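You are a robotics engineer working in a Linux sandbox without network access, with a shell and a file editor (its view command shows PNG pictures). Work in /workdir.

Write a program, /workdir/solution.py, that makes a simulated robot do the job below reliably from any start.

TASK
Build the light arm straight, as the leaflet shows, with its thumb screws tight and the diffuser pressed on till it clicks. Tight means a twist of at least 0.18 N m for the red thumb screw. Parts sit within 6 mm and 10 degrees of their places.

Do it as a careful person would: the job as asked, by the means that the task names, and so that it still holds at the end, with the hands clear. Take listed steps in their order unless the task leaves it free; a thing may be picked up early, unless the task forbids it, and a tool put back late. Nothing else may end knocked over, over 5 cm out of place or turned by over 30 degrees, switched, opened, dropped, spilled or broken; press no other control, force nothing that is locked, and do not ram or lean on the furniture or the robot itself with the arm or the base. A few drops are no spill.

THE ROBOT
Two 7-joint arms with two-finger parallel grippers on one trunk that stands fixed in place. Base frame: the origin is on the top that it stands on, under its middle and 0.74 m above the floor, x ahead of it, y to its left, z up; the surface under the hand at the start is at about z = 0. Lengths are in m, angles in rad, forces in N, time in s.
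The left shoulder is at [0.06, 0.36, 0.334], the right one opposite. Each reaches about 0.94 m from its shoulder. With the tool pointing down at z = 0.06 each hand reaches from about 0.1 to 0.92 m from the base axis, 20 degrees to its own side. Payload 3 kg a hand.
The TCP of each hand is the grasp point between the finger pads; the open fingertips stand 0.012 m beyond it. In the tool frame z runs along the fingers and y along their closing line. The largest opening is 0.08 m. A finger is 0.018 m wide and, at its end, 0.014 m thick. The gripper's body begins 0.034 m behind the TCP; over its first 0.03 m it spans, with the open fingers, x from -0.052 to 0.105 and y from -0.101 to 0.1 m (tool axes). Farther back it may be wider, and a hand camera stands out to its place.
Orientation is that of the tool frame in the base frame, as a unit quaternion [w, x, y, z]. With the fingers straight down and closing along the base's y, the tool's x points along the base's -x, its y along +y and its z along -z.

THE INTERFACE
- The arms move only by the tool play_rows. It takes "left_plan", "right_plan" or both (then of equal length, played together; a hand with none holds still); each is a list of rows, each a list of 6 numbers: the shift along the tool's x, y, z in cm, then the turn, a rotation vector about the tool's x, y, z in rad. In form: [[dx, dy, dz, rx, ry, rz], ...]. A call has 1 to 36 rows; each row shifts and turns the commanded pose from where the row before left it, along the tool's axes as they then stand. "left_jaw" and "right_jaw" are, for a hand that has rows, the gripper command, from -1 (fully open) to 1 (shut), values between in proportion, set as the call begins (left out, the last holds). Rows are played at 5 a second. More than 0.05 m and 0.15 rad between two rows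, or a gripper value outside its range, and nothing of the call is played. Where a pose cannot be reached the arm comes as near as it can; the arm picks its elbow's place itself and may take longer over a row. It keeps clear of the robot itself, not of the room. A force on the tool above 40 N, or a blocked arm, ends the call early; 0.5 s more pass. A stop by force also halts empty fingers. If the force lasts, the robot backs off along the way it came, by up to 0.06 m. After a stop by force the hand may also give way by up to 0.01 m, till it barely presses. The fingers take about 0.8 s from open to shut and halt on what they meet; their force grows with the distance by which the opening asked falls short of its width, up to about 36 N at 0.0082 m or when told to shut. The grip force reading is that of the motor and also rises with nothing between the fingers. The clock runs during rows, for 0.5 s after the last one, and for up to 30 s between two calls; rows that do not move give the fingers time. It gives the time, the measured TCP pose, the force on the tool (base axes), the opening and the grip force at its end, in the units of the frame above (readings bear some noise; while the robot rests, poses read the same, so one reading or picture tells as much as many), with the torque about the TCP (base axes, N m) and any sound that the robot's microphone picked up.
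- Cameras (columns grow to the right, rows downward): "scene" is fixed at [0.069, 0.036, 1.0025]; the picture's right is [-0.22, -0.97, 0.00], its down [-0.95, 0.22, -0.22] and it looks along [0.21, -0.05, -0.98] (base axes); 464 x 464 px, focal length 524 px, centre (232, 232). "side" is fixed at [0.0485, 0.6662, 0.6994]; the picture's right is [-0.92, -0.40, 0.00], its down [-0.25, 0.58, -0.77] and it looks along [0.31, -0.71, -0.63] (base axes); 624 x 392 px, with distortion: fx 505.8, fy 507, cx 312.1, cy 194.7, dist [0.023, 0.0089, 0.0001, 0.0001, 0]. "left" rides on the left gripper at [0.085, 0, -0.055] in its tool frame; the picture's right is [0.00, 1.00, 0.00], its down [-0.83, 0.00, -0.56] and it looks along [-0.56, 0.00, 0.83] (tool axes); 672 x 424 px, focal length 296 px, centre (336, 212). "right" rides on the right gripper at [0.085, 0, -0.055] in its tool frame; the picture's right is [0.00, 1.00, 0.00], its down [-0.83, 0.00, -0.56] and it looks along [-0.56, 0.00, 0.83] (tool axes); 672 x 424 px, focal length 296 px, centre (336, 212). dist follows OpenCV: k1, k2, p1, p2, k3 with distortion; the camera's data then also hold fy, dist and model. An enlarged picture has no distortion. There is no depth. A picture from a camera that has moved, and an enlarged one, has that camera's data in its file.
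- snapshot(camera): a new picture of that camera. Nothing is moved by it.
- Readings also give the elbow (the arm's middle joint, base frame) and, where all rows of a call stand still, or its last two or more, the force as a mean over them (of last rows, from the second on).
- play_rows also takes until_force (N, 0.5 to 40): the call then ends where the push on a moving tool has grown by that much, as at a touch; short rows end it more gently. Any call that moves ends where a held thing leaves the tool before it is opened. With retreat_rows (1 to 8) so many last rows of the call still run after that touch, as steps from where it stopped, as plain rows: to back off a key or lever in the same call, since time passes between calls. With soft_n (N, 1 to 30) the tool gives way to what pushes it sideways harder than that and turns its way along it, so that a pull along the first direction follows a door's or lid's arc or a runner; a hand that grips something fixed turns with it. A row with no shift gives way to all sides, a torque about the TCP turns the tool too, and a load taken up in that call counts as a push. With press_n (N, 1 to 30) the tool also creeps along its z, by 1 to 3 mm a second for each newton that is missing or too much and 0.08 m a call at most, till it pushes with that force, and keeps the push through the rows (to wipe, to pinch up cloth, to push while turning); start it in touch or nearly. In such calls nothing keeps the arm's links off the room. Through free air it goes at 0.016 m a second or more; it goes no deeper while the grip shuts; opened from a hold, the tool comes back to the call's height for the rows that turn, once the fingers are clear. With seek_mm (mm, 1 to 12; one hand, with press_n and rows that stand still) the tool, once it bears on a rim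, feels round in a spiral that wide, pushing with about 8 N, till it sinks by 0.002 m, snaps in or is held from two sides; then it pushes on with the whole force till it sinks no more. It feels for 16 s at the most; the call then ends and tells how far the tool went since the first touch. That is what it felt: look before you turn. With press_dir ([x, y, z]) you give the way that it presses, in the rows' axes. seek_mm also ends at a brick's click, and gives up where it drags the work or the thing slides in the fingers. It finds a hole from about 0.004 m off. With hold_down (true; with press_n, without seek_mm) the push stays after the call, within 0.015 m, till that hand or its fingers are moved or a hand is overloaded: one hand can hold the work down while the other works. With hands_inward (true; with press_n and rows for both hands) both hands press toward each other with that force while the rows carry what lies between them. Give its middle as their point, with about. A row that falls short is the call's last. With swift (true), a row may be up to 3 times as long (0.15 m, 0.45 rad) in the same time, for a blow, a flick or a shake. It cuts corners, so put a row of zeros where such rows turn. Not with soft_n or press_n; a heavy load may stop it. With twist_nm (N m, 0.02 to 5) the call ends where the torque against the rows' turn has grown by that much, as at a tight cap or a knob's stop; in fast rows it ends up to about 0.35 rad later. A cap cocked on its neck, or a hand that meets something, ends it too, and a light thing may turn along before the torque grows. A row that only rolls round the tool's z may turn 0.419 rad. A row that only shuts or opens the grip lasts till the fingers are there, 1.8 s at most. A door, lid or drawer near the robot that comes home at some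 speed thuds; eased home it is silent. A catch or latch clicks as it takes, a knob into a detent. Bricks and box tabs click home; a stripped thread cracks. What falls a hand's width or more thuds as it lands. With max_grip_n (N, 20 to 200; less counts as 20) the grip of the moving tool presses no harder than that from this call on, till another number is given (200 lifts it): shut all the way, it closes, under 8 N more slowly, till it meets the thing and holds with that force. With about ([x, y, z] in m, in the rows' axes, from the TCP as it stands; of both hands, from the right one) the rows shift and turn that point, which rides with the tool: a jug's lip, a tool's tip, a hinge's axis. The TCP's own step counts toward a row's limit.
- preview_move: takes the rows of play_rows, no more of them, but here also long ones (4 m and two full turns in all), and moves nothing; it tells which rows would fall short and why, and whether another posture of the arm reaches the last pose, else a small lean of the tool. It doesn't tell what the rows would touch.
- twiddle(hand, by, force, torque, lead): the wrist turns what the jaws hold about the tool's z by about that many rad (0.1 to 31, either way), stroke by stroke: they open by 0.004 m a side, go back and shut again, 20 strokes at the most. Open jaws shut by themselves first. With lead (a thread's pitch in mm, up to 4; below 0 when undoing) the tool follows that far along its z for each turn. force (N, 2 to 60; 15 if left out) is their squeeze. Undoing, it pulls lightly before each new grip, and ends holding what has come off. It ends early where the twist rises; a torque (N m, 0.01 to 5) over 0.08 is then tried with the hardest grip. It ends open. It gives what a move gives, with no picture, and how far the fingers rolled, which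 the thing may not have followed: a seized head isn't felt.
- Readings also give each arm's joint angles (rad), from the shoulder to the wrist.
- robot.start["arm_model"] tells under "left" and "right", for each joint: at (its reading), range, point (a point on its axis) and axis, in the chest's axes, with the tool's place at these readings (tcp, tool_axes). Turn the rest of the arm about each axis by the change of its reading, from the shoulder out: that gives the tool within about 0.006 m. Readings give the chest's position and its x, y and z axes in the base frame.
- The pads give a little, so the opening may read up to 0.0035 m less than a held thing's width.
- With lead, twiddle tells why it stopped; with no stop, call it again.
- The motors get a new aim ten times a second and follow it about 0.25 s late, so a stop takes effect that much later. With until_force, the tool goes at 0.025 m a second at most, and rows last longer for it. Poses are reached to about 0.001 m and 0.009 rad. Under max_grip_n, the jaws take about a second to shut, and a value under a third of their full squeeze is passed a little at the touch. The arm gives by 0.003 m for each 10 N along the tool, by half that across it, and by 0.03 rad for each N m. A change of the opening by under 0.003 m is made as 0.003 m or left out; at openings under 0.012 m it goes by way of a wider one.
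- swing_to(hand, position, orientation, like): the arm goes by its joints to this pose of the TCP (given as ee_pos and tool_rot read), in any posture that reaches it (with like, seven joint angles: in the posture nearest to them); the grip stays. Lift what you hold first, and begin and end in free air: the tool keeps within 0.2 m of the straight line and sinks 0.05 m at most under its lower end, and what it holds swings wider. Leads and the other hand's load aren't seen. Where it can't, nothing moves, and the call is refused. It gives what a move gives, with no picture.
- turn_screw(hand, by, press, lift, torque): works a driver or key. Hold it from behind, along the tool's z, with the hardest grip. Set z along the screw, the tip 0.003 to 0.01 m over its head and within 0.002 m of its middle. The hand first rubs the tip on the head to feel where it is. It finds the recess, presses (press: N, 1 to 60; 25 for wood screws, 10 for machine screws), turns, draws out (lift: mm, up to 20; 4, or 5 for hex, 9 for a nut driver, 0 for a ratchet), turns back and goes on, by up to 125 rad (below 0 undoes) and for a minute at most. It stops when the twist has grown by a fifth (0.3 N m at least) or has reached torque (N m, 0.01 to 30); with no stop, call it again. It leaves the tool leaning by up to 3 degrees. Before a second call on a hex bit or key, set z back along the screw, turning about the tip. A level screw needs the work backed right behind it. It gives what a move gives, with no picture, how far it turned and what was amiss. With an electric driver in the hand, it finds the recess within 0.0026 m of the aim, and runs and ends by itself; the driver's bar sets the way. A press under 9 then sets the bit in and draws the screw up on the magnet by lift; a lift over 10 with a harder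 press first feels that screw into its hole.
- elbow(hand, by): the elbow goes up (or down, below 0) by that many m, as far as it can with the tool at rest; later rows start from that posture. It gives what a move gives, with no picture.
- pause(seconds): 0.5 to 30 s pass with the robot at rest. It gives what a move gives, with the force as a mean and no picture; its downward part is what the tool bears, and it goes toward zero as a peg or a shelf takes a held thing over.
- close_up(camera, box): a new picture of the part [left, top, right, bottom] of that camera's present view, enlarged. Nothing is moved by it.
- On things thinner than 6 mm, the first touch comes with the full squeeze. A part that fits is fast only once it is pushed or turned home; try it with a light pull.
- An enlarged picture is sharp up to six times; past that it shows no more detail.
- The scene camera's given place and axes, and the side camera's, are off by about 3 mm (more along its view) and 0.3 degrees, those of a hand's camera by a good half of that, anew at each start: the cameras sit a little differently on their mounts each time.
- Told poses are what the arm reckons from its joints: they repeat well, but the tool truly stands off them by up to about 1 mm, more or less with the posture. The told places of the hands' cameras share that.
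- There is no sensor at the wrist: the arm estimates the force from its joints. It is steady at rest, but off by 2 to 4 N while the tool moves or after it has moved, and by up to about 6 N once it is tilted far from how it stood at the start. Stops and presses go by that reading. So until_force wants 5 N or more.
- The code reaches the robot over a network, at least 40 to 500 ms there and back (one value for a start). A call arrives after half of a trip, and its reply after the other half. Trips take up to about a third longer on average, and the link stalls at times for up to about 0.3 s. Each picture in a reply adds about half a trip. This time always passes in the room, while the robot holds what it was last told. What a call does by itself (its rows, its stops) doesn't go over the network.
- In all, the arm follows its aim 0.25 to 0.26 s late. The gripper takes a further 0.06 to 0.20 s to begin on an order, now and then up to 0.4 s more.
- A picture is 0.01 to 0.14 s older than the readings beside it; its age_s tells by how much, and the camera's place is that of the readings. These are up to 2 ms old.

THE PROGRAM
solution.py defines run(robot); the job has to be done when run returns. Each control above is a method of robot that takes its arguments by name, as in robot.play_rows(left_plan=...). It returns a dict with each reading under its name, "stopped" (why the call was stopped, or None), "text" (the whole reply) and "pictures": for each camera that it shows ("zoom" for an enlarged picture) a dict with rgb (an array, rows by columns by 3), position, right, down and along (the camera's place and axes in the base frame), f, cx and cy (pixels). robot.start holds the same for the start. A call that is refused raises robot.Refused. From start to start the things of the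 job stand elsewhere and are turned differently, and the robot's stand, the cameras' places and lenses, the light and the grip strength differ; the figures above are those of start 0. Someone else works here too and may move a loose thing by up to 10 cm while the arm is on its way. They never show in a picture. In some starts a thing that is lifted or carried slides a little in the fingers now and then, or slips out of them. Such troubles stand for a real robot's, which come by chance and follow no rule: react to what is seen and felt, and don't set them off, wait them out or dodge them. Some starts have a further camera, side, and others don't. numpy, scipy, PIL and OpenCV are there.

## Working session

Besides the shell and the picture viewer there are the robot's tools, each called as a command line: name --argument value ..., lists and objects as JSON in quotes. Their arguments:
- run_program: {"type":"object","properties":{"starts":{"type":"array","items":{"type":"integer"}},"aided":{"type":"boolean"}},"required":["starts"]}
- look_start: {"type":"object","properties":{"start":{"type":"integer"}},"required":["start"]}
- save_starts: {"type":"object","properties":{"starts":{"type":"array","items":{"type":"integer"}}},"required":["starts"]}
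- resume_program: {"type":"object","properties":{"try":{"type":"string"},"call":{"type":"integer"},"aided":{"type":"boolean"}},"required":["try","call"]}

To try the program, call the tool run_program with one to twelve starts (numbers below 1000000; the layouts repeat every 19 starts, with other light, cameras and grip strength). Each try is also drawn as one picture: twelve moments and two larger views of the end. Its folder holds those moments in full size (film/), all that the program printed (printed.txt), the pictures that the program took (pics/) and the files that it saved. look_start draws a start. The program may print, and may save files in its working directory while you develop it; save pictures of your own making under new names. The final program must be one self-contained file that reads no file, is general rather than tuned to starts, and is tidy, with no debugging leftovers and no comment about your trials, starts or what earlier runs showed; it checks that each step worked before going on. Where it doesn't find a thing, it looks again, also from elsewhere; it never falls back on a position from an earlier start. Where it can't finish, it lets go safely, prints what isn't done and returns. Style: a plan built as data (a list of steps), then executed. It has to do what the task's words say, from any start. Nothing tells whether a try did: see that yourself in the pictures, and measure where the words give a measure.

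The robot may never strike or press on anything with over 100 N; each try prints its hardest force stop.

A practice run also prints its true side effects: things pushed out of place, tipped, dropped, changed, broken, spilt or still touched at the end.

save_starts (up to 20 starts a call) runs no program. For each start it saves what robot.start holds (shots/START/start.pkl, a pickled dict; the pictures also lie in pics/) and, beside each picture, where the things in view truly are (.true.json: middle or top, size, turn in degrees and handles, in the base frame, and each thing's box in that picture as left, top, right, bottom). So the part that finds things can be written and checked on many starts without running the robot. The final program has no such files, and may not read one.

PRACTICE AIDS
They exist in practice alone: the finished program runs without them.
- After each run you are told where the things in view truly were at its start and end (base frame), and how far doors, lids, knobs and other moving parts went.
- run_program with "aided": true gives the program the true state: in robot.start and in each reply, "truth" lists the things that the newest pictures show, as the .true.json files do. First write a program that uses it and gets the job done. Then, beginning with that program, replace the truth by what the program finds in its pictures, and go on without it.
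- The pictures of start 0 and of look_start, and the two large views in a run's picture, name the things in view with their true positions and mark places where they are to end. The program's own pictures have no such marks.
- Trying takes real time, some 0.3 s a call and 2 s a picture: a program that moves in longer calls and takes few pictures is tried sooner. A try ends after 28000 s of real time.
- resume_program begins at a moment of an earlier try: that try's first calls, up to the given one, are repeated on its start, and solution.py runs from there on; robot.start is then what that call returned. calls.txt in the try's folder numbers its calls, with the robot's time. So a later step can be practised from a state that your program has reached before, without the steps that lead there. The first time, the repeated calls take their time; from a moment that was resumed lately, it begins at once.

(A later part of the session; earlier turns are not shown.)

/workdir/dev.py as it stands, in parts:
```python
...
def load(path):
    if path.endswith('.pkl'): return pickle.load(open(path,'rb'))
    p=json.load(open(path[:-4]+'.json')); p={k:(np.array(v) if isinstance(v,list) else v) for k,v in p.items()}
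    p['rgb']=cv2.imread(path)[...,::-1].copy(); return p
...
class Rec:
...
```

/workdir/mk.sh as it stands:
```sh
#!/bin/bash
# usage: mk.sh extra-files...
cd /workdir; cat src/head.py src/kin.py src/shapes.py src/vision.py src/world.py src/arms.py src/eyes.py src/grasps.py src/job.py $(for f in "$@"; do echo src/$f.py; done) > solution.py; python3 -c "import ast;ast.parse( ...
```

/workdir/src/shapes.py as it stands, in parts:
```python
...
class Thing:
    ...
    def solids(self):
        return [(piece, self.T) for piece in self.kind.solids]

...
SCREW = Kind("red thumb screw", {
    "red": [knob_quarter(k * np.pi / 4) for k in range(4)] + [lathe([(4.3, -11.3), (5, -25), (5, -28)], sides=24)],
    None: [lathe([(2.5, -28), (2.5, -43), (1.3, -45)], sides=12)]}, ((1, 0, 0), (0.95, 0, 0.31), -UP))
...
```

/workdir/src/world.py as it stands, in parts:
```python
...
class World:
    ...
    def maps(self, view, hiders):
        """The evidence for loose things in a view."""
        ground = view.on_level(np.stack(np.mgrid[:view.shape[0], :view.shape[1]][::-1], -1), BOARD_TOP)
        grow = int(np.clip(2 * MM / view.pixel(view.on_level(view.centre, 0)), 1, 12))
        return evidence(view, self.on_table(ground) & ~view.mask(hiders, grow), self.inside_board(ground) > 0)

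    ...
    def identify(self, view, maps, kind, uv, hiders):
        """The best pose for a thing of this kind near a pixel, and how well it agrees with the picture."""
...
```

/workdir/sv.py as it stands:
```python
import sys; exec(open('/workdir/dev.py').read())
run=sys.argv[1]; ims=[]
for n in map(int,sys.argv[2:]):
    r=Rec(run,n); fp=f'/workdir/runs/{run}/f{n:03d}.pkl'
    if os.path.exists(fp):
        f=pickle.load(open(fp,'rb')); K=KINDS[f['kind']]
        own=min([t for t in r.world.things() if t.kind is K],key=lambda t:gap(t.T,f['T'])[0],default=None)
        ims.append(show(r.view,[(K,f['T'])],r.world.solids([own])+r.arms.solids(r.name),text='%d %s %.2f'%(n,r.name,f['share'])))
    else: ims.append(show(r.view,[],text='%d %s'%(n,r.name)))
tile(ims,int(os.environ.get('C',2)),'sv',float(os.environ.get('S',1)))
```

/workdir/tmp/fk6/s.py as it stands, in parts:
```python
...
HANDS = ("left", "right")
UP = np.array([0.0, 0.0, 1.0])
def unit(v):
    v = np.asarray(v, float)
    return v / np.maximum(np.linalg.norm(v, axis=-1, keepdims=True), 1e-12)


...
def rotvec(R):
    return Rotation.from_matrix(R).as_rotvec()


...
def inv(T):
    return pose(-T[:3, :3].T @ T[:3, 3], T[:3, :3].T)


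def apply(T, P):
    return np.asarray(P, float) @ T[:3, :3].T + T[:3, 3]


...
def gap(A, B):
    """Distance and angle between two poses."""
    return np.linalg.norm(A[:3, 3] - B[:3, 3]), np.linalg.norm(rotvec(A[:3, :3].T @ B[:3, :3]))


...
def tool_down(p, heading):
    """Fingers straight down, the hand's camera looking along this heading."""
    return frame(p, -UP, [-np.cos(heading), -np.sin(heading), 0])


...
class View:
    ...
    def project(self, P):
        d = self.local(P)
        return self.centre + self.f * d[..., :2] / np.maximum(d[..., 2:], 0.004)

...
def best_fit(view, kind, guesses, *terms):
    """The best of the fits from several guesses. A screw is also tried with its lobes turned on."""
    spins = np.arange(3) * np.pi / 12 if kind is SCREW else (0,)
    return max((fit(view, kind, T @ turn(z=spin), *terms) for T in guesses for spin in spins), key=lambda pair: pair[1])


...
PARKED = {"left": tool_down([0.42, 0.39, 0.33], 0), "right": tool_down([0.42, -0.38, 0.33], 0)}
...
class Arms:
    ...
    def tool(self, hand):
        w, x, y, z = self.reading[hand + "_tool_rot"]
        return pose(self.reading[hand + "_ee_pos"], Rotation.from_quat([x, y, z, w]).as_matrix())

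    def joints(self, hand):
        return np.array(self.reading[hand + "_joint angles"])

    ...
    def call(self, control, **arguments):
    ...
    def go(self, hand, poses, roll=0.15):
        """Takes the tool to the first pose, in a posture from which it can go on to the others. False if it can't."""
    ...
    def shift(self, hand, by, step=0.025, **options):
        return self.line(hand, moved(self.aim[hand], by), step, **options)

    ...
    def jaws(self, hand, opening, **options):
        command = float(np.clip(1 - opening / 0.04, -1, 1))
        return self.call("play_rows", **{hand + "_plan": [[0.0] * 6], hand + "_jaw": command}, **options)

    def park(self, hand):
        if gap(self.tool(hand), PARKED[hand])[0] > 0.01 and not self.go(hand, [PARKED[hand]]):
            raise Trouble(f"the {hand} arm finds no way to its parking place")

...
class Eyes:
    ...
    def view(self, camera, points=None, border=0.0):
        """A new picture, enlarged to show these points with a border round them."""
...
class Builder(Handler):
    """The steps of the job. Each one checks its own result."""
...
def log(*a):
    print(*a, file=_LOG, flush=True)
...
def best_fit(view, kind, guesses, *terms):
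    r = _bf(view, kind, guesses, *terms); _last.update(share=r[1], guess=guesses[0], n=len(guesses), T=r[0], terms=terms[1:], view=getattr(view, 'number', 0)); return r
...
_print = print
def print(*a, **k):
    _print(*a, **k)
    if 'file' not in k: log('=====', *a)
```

```bash
cd /workdir && grep -n "12.3 + 0.65" src/shapes.py && cat > src/e9.py <<'E'


def run(robot):
    b = Builder(robot); a = b.arms; h = 'left'
    for hand in HANDS: a.shift(hand, max(0, PARKED[hand][2, 3] - a.tool(hand)[2, 3]) * UP)
    for hand in HANDS: a.park(hand)
    T = tool_down([0.33, 0.03, 0.12], -np.pi / 2)
    a.go(h, [T])
    q0 = a.joints(h)
    def say(tag):
        _print(tag, 'aim', np.round((a.aim[h][:3, 3] - T[:3, 3]) * 1000, 2), 'err', np.round((a.tool(h)[:3, 3] - a.aim[h][:3, 3]) * 1000, 1),
               np.round(rotvec(a.tool(h)[:3, :3] @ a.aim[h][:3, :3].T) * 1000).astype(int), 'q', np.round((a.joints(h) - q0) * 1000).astype(int))
    say('start')
    for i in range(6): a.call('play_rows', left_plan=[[0] * 6]); say('zero')
    for i in range(3): a.call('play_rows', left_plan=[[0] * 6] * 5); say('zero5')
    for i in range(20): a.shift(h, [0, 0.0002, 0]); say('y+.2')
    for i in range(10): a.shift(h, [0, -0.0002, 0]); say('y-.2')
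    for i in range(12): a.shift(h, [0.0002, 0, 0]); say('x+.2')
    for i in range(10):
        a.call('play_rows', left_plan=[[0.3, 0, 0, 0, 0, 0], [-0.3, 0, 0, 0, 0, 0]]); say('away')
    for i in range(6):
        a.call('play_rows', left_plan=[[0.3, 0, 0, 0, 0, 0], [-0.3, 0, 0, 0, 0, 0], [0] * 6, [0] * 6]); say('away0')
        a.jaws(h, 0.03 + 0.01 * (i % 2)); say('   jaw')
E
./mk.sh debug e9
```

```text
77:                  for r in [12.3 + 0.65 * np.cos(8 * a) - bevel]])
1979 solution.py
```

run_program --starts '[0]'

```text
start 0: the program ran to its end; ended at 88 s after 77 calls; force stops 0; side effects: none; picture: runs/013_start0/film.png
truly, at the start (base frame, m): long blue arm middle [0.274, 0.22, 0.017], turned -30.0 degrees; short gold arm middle [0.283, -0.009, 0.017], turned 68.0 degrees; video lamp middle [0.238, 0.126, 0.018], turned 36.0 degrees; red thumb screw middle [0.42, 0.087, 0.021], turned 48.0 degrees; red thumb screw middle [0.509, -0.037, 0.013], turned -15.0 degrees; red thumb screw middle [0.263, -0.123, 0.021], turned -157.0 degrees; white diffuser middle [0.301, -0.199, 0.016], turned -71.0 degrees; light arm leaflet middle [0.628, 0.018, 0.133], turned -90.0 degrees; screw holder middle [0.433, -0.05, 0.019], turned -90.0 degrees; hand grip middle [0.365, 0.146, 0.019], turned -90.0 degrees
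truly, at the end (base frame, m): long blue arm middle [0.274, 0.22, 0.017], turned -30.0 degrees; short gold arm middle [0.283, -0.009, 0.017], turned 68.0 degrees; video lamp middle [0.238, 0.126, 0.018], turned 36.0 degrees; red thumb screw middle [0.42, 0.087, 0.021], turned 48.0 degrees; red thumb screw middle [0.509, -0.037, 0.013], turned -15.0 degrees; red thumb screw middle [0.263, -0.123, 0.021], turned -157.0 degrees; white diffuser middle [0.301, -0.199, 0.016], turned -71.0 degrees; hand grip middle [0.365, 0.146, 0.019], turned -90.0 degrees
2 -1 -4]
x+.2 aim [ 91.2 362.  210. ] err [-0.2 -0.2 -0.2] [-2  0  4] q [-2  6 -4 -4 -2 -1 -4]
x+.2 aim [ 91.4 362.  210. ] err [-0.4 -0.2 -0.2] [-2  0  4] q [-2  6 -4 -4 -2 -1 -4]
x+.2 aim [ 91.6 362.  210. ] err [-0.6 -0.2 -0.2] [-2  0  4] q [-2  6 -4 -4 -2 -1 -4]
x+.2 aim [ 91.8 362.  210. ] err [ 0.1 -0.4 -0.1] [-2  0  4] q [-2  9 -4 -5 -2 -3 -4]
x+.2 aim [ 92. 362. 210.] err [-0.1 -0.3 -0.1] [-2  0  4] q [-2  9 -4 -5 -2 -3 -4]
x+.2 aim [ 92.2 362.  210. ] err [-0.3 -0.3 -0.1] [-2  0  4] q [-2  9 -4 -5 -2 -3 -4]
x+.2 aim [ 92.4 362.  210. ] err [-0.5 -0.3 -0.1] [-2  0  4] q [-2  9 -4 -5 -2 -3 -4]
away aim [ 92.4 362.  210. ] err [ 0.   0.2 -0.3] [-2  0  4] q [-2 13 -4 -7 -2 -3 -5]
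away aim [ 92.4 362.  210. ] err [0.  0.2 0. ] [-2  0  4] q [-2 11 -4 -9 -2 -3 -4]
away aim [ 92.4 362.  210. ] err [-0.1  0.1  0.1] [-2  0  4] q [-2 11 -4 -9 -2 -3 -4]
away aim [ 92.4 362.  210. ] err [0.1 0.3 0.4] [-2  0  4] q [-2 11 -4 -9 -2 -1 -4]
away aim [ 92.4 362.  210. ] err [ 0.1 -0.2  0.3] [-2  0  4] q [-2 11 -4 -9 -2 -3 -4]
away aim [ 92.4 362.  210. ] err [-0.2 -0.4  0.1] [-2  0  4] q [-2 11 -4 -7 -2 -3 -4]
away aim [ 92.4 362.  210. ] err [-0.2 -0.5  0.1] [-2  0  4] q [-2 11 -2 -7 -2 -3 -4]
away aim [ 92.4 362.  210. ] err [0.1 0.6 0.1] [-2  0  4] q [-2 11 -4 -9 -2 -3 -5]
away aim [ 92.4 362.  210. ] err [0.  0.5 0.1] [-2  0  4] q [-2 11 -4 -9 -2 -3 -5]
away aim [ 92.4 362.  210. ] err [0.  0.4 0.1] [-2  0  4] q [-2 11 -4 -7 -2 -3 -4]
away0 aim [ 92.4 362.  210. ] err [0.  0.3 0.1] [-2  0  4] q [-2 11 -4 -7 -2 -3 -4]
   jaw aim [ 92.4 362.  210. ] err [-0.1  0.3  0.1] [-2  0  4] q [-2 11 -4 -7 -2 -3 -4]
away0 aim [ 92.4 362.  210. ] err [-0.1  0.4  0.1] [-2  0  4] q [-4 11 -4 -7 -2 -3 -4]
   jaw aim [ 92.4 362.  210. ] err [-0.1  0.3  0.1] [-2  0  4] q [-2 11 -4 -7 -2 -3 -4]
away0 aim [ 92.4 362.  210. ] err [-0.2 -0.5  0.3] [-2  0  4] q [-2 11 -2 -7 -2 -3 -4]
   jaw aim [ 92.4 362.  210. ] err [-0.2 -0.5  0.3] [-2  0  4] q [-2 11 -2 -7 -2 -3 -4]
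away0 aim [ 92.4 362.  210. ] err [-0.2 -0.6  0.3] [-2  0  4] q [-2 11 -2 -7 -2 -3 -4]
   jaw aim [ 92.4 362.  210. ] err [-0.2 -0.6  0.3] [-2  0  4] q [-2 11 -2 -7 -2 -3 -4]
away0 aim [ 92.4 362.  210. ] err [-0.4 -0.1  0.2] [-2  0  4] q [-2  9 -4 -7 -2 -3 -4]
   jaw aim [ 92.4 362.  210. ] err [-0.4 -0.1  0.2] [-2  0  4] q [-2  9 -4 -7 -2 -3 -4]
away0 aim [ 92.4 362.  210. ] err [ 0.  -0.2 -0.2] [-2  0  4] q [-2 11 -4 -7 -2 -5 -4]
   jaw aim [ 92.4 362.  210. ] err [-0.1 -0.2 -0.2] [-2  0  4] q [-2 11 -4 -7 -2 -5 -4]
```

```bash
cd /workdir && cat runs/013_start0/printed.txt | head -56
```

```text
start aim [ 90. 360. 210.] err [-0.2 -0.1  0. ] [-2  0  4] q [0 0 0 0 0 0 0]
zero aim [ 90. 360. 210.] err [-0.2  0.1  0. ] [-2  0  4] q [0 0 0 0 0 0 0]
zero aim [ 90. 360. 210.] err [-0.2  0.1  0. ] [-2  0  4] q [0 0 0 0 0 0 0]
zero aim [ 90. 360. 210.] err [-0.2  0.1  0. ] [-2  0  4] q [0 0 0 0 0 0 0]
zero aim [ 90. 360. 210.] err [-0.2  0.1  0. ] [-2  0  4] q [0 0 0 0 0 0 0]
zero aim [ 90. 360. 210.] err [-0.2  0.1  0. ] [-2  0  4] q [0 0 0 0 0 0 0]
zero aim [ 90. 360. 210.] err [-0.2  0.1  0. ] [-2  0  4] q [0 0 0 0 0 0 0]
zero5 aim [ 90. 360. 210.] err [-0.2  0.1  0. ] [-2  0  4] q [0 0 0 0 0 0 0]
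zero5 aim [ 90. 360. 210.] err [-0.2  0.1  0. ] [-2  0  4] q [0 0 0 0 0 0 0]
zero5 aim [ 90. 360. 210.] err [-0.2  0.1  0. ] [-2  0  4] q [0 0 0 0 0 0 0]
y+.2 aim [ 90.  360.2 210. ] err [-0.2 -0.1  0. ] [-2  0  4] q [0 0 0 0 0 0 0]
y+.2 aim [ 90.  360.4 210. ] err [-0.2 -0.3  0. ] [-2  0  4] q [0 0 0 0 0 0 0]
y+.2 aim [ 90.  360.6 210. ] err [-0.2 -0.5  0. ] [-2  0  4] q [0 0 0 0 0 0 0]
y+.2 aim [ 90.  360.8 210. ] err [-0.2  0.1  0.1] [-2  0  4] q [-2  2 -2  0 -2  0 -2]
y+.2 aim [ 90. 361. 210.] err [-0.2 -0.1  0.1] [-2  0  4] q [-2  2 -2  0 -2  0 -2]
y+.2 aim [ 90.  361.2 210. ] err [-0.2 -0.3  0.1] [-2  0  4] q [-2  2 -2  0 -2  0 -2]
y+.2 aim [ 90.  361.4 210. ] err [-0.2 -0.5  0.1] [-2  0  4] q [-2  2 -2  0 -2  0 -2]
y+.2 aim [ 90.  361.6 210. ] err [-0.2 -0.7  0.1] [-2  0  4] q [-2  2 -2  0 -2  0 -2]
y+.2 aim [ 90.  361.8 210. ] err [0.2 0.3 0. ] [-2  0  4] q [-2  2 -4 -2 -2 -1 -4]
y+.2 aim [ 90. 362. 210.] err [0.2 0.1 0.1] [-2  0  4] q [-2  2 -4 -2 -2 -1 -4]
y+.2 aim [ 90.  362.2 210. ] err [ 0.2 -0.1  0.1] [-2  0  4] q [-2  2 -4 -2 -2 -1 -4]
y+.2 aim [ 90.  362.4 210. ] err [ 0.2 -0.3  0.1] [-2  0  4] q [-2  2 -4 -2 -2 -1 -4]
y+.2 aim [ 90.  362.6 210. ] err [ 0.2 -0.6  0. ] [-2  0  4] q [-2  2 -4 -2 -2 -1 -4]
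y+.2 aim [ 90.  362.8 210. ] err [0.4 0.4 0.1] [-2  0  4] q [-4  4 -6 -2 -4 -1 -5]
y+.2 aim [ 90. 363. 210.] err [0.4 0.1 0.1] [-2  0  4] q [-4  4 -6 -2 -4 -1 -5]
y+.2 aim [ 90.  363.2 210. ] err [ 0.4 -0.1  0.1] [-2  0  4] q [-4  4 -6 -2 -4 -1 -5]
y+.2 aim [ 90.  363.4 210. ] err [ 0.4 -0.3  0.1] [-2  0  4] q [-4  4 -6 -2 -4 -1 -5]
y+.2 aim [ 90.  363.6 210. ] err [ 0.4 -0.5  0.1] [-2  0  4] q [-4  4 -6 -2 -4 -1 -5]
y+.2 aim [ 90.  363.8 210. ] err [0.5 0.4 0.1] [-2  0  4] q [-4  4 -7 -4 -4 -1 -7]
y+.2 aim [ 90. 364. 210.] err [0.5 0.1 0.1] [-2  0  4] q [-4  4 -7 -4 -4 -1 -7]
y-.2 aim [ 90.  363.8 210. ] err [0.5 0.3 0.1] [-2  0  4] q [-4  4 -7 -4 -4 -1 -7]
y-.2 aim [ 90.  363.6 210. ] err [0.5 0.5 0.1] [-2  0  4] q [-4  4 -7 -4 -4 -1 -7]
y-.2 aim [ 90.  363.4 210. ] err [ 0.5 -0.5  0.1] [-2  0  4] q [-4  4 -6 -2 -4 -1 -5]
y-.2 aim [ 90.  363.2 210. ] err [ 0.5 -0.2  0.1] [-2  0  4] q [-4  4 -6 -2 -4 -1 -5]
y-.2 aim [ 90. 363. 210.] err [0.5 0.  0.1] [-2  0  4] q [-4  4 -6 -2 -4 -1 -5]
y-.2 aim [ 90.  362.8 210. ] err [0.5 0.2 0.1] [-2  0  4] q [-4  4 -6 -2 -4 -1 -5]
y-.2 aim [ 90.  362.6 210. ] err [0.5 0.4 0.1] [-2  0  4] q [-4  4 -6 -2 -4 -1 -5]
y-.2 aim [ 90.  362.4 210. ] err [-0.1 -0.2  0. ] [-2  0  4] q [-2  2 -4 -2 -2 -1 -4]
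y-.2 aim [ 90.  362.2 210. ] err [-0.1  0.   0. ] [-2  0  4] q [-2  2 -4 -2 -2 -1 -4]
y-.2 aim [ 90. 362. 210.] err [-0.1  0.2  0. ] [-2  0  4] q [-2  2 -4 -2 -2 -1 -4]
x+.2 aim [ 90.2 362.  210. ] err [-0.3  0.2  0. ] [-2  0  4] q [-2  2 -4 -2 -2 -1 -4]
x+.2 aim [ 90.4 362.  210. ] err [-0.5  0.2  0. ] [-2  0  4] q [-2  2 -4 -2 -2 -1 -4]
x+.2 aim [ 90.6 362.  210. ] err [-0.7  0.2  0. ] [-2  0  4] q [-2  2 -4 -2 -2 -1 -4]
x+.2 aim [ 90.8 362.  210. ] err [ 0.2 -0.2 -0.3] [-2  0  4] q [-2  6 -4 -4 -2 -1 -4]
x+.2 aim [ 91. 362. 210.] err [ 0.  -0.2 -0.2] [-2  0  4] q [-2  6 -4 -4 -2 -1 -4]
x+.2 aim [ 91.2 362.  210. ] err [-0.2 -0.2 -0.2] [-2  0  4] q [-2  6 -4 -4 -2 -1 -4]
x+.2 aim [ 91.4 362.  210. ] err [-0.4 -0.2 -0.2] [-2  0  4] q [-2  6 -4 -4 -2 -1 -4]
x+.2 aim [ 91.6 362.  210. ] err [-0.6 -0.2 -0.2] [-2  0  4] q [-2  6 -4 -4 -2 -1 -4]
x+.2 aim [ 91.8 362.  210. ] err [ 0.1 -0.4 -0.1] [-2  0  4] q [-2  9 -4 -5 -2 -3 -4]
x+.2 aim [ 92. 362. 210.] err [-0.1 -0.3 -0.1] [-2  0  4] q [-2  9 -4 -5 -2 -3 -4]
x+.2 aim [ 92.2 362.  210. ] err [-0.3 -0.3 -0.1] [-2  0  4] q [-2  9 -4 -5 -2 -3 -4]
x+.2 aim [ 92.4 362.  210. ] err [-0.5 -0.3 -0.1] [-2  0  4] q [-2  9 -4 -5 -2 -3 -4]
away aim [ 92.4 362.  210. ] err [ 0.   0.2 -0.3] [-2  0  4] q [-2 13 -4 -7 -2 -3 -5]
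away aim [ 92.4 362.  210. ] err [0.  0.2 0. ] [-2  0  4] q [-2 11 -4 -9 -2 -3 -4]
away aim [ 92.4 362.  210. ] err [-0.1  0.1  0.1] [-2  0  4] q [-2 11 -4 -9 -2 -3 -4]
away aim [ 92.4 362.  210. ] err [0.1 0.3 0.4] [-2  0  4] q [-2 11 -4 -9 -2 -1 -4]
```

```bash
cd /workdir && cat > t3.py <<'E'
exec(open('dev.py').read())
import re
r=Rec('012_start0',23); print({k:v for k,v in r.pic.items() if k!='rgb'})
for run in sys.argv[1:]:
    L=open(f'runs/{run}/log.txt').read().split('\n'); n=0
    for l in L:
        if l.startswith('  view'): n=int(l.split()[1]); cam=l.split()[2]
        if cam!='scene' if n else False:
            if 'identify red' in l or (l.startswith('REFIT') and 'red' in l and abs(float(re.findall(r'up \[(.*?)\]',l)[0].split()[2]))<0.6):
                r=Rec(run,n); T0=pickle.load(open(f'runs/{run}/f{n:03d}.pkl','rb'))['T']; own=min([t for t in r.world.loose if t.kind is SCREW],key=lambda t:gap(t.T,T0)[0])
                hid=r.world.solids([own])+r.arms.solids(r.name); s,T=r.world.identify(r.view,r.world.maps(r.view,hid),SCREW,r.view.project(own.middle),hid)
                print(run,n,cam,'%.2f'%s,'mid',np.round(apply(T,SCREW.middle)*1000,1),'heading %.1f tilt %.1f'%(np.degrees(np.arctan2(T[1,2],T[0,2])),np.degrees(np.arccos(T[2,2]))),'phi %.0f'%np.degrees(np.arcsin(unit(T[:3,3]-r.view.eye)@T[:3,2])))
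            if 'OFFERED' in l or l.startswith('HELD') and 'red' in l:
                r=Rec(run,n); f=pickle.load(open(f'runs/{run}/f{n:03d}.pkl','rb')); T,s=best_fit(r.view,SCREW,[f['guess']],r.arms.solids(r.name),*f['terms']); H=inv(r.tool)@T
                print(run,n,cam,l[:7],'%.2f'%s,np.round(T[:3,3]*1000,2),np.round(T[:3,2],3),'in tool',np.round(H[:3,3]*1000,2),np.round(H[:3,2],3),'tip',np.round(apply(T,[0,0,-0.045])*1000,2))
E
python3 t3.py 012_start0 012_start1 012_start15
```

```text
{'position': array([0.4824, 0.1937, 0.1753]), 'right': array([ 0.866 , -0.5   , -0.0013]), 'down': array([-0.4136, -0.7178,  0.56  ]), 'along': array([-0.281 , -0.4844, -0.8285]), 'f': 1496.3, 'cx': 325.9, 'cy': 75.7, 'age_s': 0.039}
012_start0 23 left 0.89 mid [420.6  87.6  21.3] heading -42.9 tilt 91.2 phi 15
012_start0 24 right 0.93 mid [419.3  86.6  20.3] heading -41.9 tilt 90.8 phi 44
012_start0 27 left 0.87 mid [420.2  88.2  21.9] heading -45.0 tilt 94.0 phi -0
012_start0 28 right 0.98 mid [419.3  88.   20. ] heading -42.4 tilt 88.9 phi -21
012_start0 29 right HELD Tr 0.92 [436.36  71.16 109.34] [ 0.738 -0.675  0.013] in tool [22.48  0.51  9.77] [0.986 0.017 0.163] tip [403.15 101.51 108.75]
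012_start0 30 right HELD Tr 0.95 [338.36   5.8  156.75] [-0.391  0.345  0.853] in tool [22.4   0.43  9.8 ] [0.987 0.017 0.161] tip [355.94  -9.75 118.35]
012_start0 31 left OFFERED 0.92 [338.43   5.98 156.72] [-0.41   0.359  0.838] in tool [ 2.09 -0.01 63.04] [-0.018 -0.005 -1.   ] tip [356.89 -10.19 119.  ]
012_start0 32 left OFFERED 0.94 [338.5    6.25 156.71] [-0.414  0.361  0.836] in tool [-1.98  0.01 24.12] [-0.013  0.003 -1.   ] tip [357.11  -9.97 119.09]
012_start0 33 left HELD Tr 0.98 [338.99   5.28 156.98] [-0.419  0.352  0.837] in tool [-3.47  0.01  4.15] [-0.009 -0.002 -1.   ] tip [357.85 -10.58 119.32]
012_start0 36 left HELD Tr 0.97 [364.82  92.17 110.67] [-0.003 -0.009  1.   ] in tool [-3.43  0.03  4.13] [-0.011 -0.001 -1.   ] tip [364.94  92.58  65.67]
012_start0 38 left HELD Tr 0.96 [365.06  92.39  85.38] [ 0.004 -0.01   1.   ] in tool [-3.41  0.01  4.12] [-0.01  -0.004 -1.   ] tip [364.87  92.86  40.38]
012_start1 24 right 0.98 mid [389.9 -48.7  20.3] heading 67.9 tilt 89.2 phi -34
012_start1 34 right 0.93 mid [389.5 -48.5  20.7] heading 68.0 tilt 91.2 phi 38
012_start1 35 right HELD Tr 0.81 [397.47 -28.37 108.36] [ 0.373  0.927 -0.024] in tool [-25.84   0.12   7.16] [-0.999  0.006  0.052] tip [380.66 -70.1  109.45]
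012_start1 36 right HELD Tr 0.80 [355.98   8.93 153.15] [0.68  0.572 0.459] in tool [-25.86   0.08   7.09] [-0.999  0.005  0.049] tip [325.39 -16.8  132.49]
012_start1 37 left OFFERED 0.90 [356.99   9.94 153.59] [0.677 0.571 0.464] in tool [ 1.64  0.03 55.98] [-0.036 -0.002 -0.999] tip [326.51 -15.78 132.73]
012_start1 38 left OFFERED 0.92 [357.46  10.19 153.52] [0.676 0.573 0.462] in tool [-1.51 -0.21 23.32] [-0.012 -0.001 -1.   ] tip [327.02 -15.62 132.71]
012_start1 39 left HELD Tr 0.98 [357.07   9.92 154.33] [0.675 0.572 0.467] in tool [-3.02  0.01  3.49] [-0.02  -0.004 -1.   ] tip [326.7  -15.8  133.33]
012_start1 42 left HELD Tr 0.98 [364.37  91.89 111.86] [-0.001 -0.012  1.   ] in tool [-2.94  0.02  3.45] [-0.018 -0.004 -1.   ] tip [364.42  92.44  66.87]
012_start1 44 left HELD Tr 0.98 [364.53  91.89  84.28] [-0.008 -0.004  1.   ] in tool [-2.8   0.03  3.36] [-0.019 -0.003 -1.   ] tip [364.91  92.05  39.28]
012_start15 7 left 0.88 mid [407.8 101.   20.3] heading -34.2 tilt 88.5 phi 22
012_start15 8 right 0.97 mid [409.6 102.3  20.3] heading -33.4 tilt 89.3 phi 3
012_start15 9 right 0.91 mid [408.6 101.4  20.1] heading -38.5 tilt 84.8 phi -3
012_start15 10 right 0.59 mid [433.   44.3  35.6] heading -175.2 tilt 0.5 phi -49
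012_start15 11 right 0.98 mid [407.8 100.7  20.9] heading -33.9 tilt 89.1 phi -24
012_start15 12 right HELD Tr 0.92 [426.58  87.92 109.34] [ 0.825 -0.565  0.011] in tool [22.45  0.42  4.8 ] [ 1.    0.02 -0.  ] tip [389.46 113.35 108.84]
012_start15 13 right HELD Tr 0.90 [200.31  29.78 109.42] [ 1.     0.002 -0.018] in tool [22.21  0.47  4.94] [ 1.     0.022 -0.002] tip [155.32  29.7  110.24]
012_start15 19 right HELD Tr 0.93 [432.57  43.45 110.63] [-0.016 -0.014  1.   ] in tool [-2.23 -0.09  4.76] [-0.02  -0.004 -1.   ] tip [433.27  44.06  65.64]
012_start15 20 right HELD Tr 0.98 [ 196.24 -134.67  109.98] [0.022 0.007 1.   ] in tool [-1.86 -0.08  4.81] [-0.019 -0.001 -1.   ] tip [ 195.25 -135.01   64.99]
012_start15 57 left 0.91 mid [ 419.1 -189.5   13. ] heading -89.6 tilt 90.2 phi 7
012_start15 58 left 0.94 mid [ 419.2 -189.3   13.3] heading -90.2 tilt 91.8 phi 6
012_start15 59 left HELD Tr 0.82 [ 419.19 -210.94   95.04] [ 0.019 -0.999 -0.028] in tool [-0.29  5.7  20.08] [0.009 1.    0.03 ] tip [ 418.35 -165.97   96.29]
012_start15 60 left HELD Tr 0.86 [286.28 -15.27  97.05] [ 0.722 -0.692  0.026] in tool [ 1.62  6.4  18.61] [ 0.053  0.998 -0.017] tip [253.81  15.87  95.88]
012_start15 61 right 0.88 mid [268.7   1.9  21.7] heading -46.3 tilt 91.2 phi -2
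012_start15 62 left 0.93 mid [269.5   0.7  21.1] heading -44.7 tilt 91.2 phi 36
012_start15 63 left HELD Tr 0.80 [284.53 -14.64 108.96] [ 0.701 -0.713 -0.01 ] in tool [-23.51  -0.35   5.51] [-1.    -0.014  0.   ] tip [252.98  17.44 109.41]
012_start15 64 left HELD Tr 0.81 [252.58 -17.12 110.34] [-0.705 -0.709  0.017] in tool [-23.23  -0.35   5.43] [-1.    -0.013  0.007] tip [284.31  14.79 109.58]
012_start15 65 left 0.93 mid [267.7  -3.2  17.2] heading -137.0 tilt 74.1 phi 5
012_start15 66 right 0.93 mid [266.8  -2.6  17.1] heading -135.2 tilt 73.3 phi 30
012_start15 67 right HELD Tr 0.65 [252.49 -17.28 111.59] [-0.669 -0.693  0.268] in tool [-22.42   0.14  10.33] [-0.999  0.008  0.05 ] tip [282.58  13.92  99.53]
012_start15 68 right HELD Tr 0.07 [341.97   2.89 168.2 ] [-0.1    0.076  0.992] in tool [-30.02   0.15   0.87] [-0.94   0.007 -0.341] tip [346.49  -0.55 123.56]
012_start15 69 left OFFERED 0.51 [335.94   8.26 156.61] [-0.494  0.42   0.762] in tool [ 0.18 -0.61 68.97] [-0.008 -0.003 -1.   ] tip [358.15 -10.63 122.33]
012_start15 70 left OFFERED 0.46 [336.07   7.73 156.12] [-0.479  0.43   0.766] in tool [-2.1  -0.27 25.86] [-0.015  0.014 -1.   ] tip [357.6  -11.6  121.66]
012_start15 71 left HELD Tr 0.98 [337.22   7.12 157.59] [-0.372  0.319  0.872] in tool [-4.23 -0.01  3.24] [-0.196 -0.004 -0.981] tip [353.95  -7.22 118.35]
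012_start15 74 left HELD Tr 0.96 [365.68 143.44 108.92] [ 0.003 -0.041  0.999] in tool [-2.4  -0.    6.37] [-0.233 -0.001 -0.972] tip [365.55 145.28  63.95]
012_start15 76 left HELD Tr 0.94 [364.33 142.59  84.95] [-0.002  0.001  1.   ] in tool [-2.09 -0.02  6.09] [-0.228 -0.003 -0.974] tip [364.42 142.53  39.95]
```

```bash
cd /workdir && python3 sv.py 012_start15 67 68 69 10 59 63 && grep -n "view 6[6-9]\|view 7[01]" -A1 runs/012_start15/log.txt | cut -c1-230
```

```text
496:  view 66 right f 1119
497-REFIT True red thumb screw share 0.67 (1) [252.76 -16.51  25.99] yaw 110.40 up [ 0.783 -0.535  0.317] moved [0.49 1.98 1.69] 33.6deg [0.1s cpu]
--
508:  view 67 right f 726
509-HELD True red thumb screw share 0.68 (1) [252.75 -17.07 112.33] yaw 132.84 up [ 0.183 -0.937  0.296] moved [ 0.18  0.24 -1.2 ] 44.8deg hold [-22.33   0.17   9.52] axis [-1.     0.009  0.021] [0.1s cpu]
--
517:  view 68 right f 738
518-HELD True red thumb screw share 0.71 (18) [332.33  10.88 162.55] yaw 41.55 up [ 0.11  -0.646  0.756] moved [-0.81  0.01 -0.52] 32.6deg hold [-30.71   0.32  14.59] axis [-0.971 -0.008  0.237] [1.0s cpu]
--
534:  view 69 left f 1337
535-OFFERED True red thumb screw share 0.46 (1) [332.6   11.18 158.45] yaw 73.99 up [-0.343 -0.558  0.756] moved [ 0.52  0.04 -4.  ] 41.4deg [0.1s cpu]
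--
538:  view 70 left f 967
539-OFFERED True red thumb screw share 0.42 (1) [333.13  10.22 156.33] yaw 76.82 up [-0.372 -0.533  0.76 ] moved [ 0.41 -0.93 -2.21] 3.2deg [0.1s cpu]
--
549:  view 71 left f 735
550-HELD True red thumb screw share 0.90 (1) [336.17   7.84 157.71] yaw 81.41 up [-0.279 -0.401  0.872] moved [-0.04  0.02 -1.28] 11.5deg hold [-3.35 -0.15  2.33] axis [-0.197 -0.01  -0.98 ] [0.1s cpu]
```

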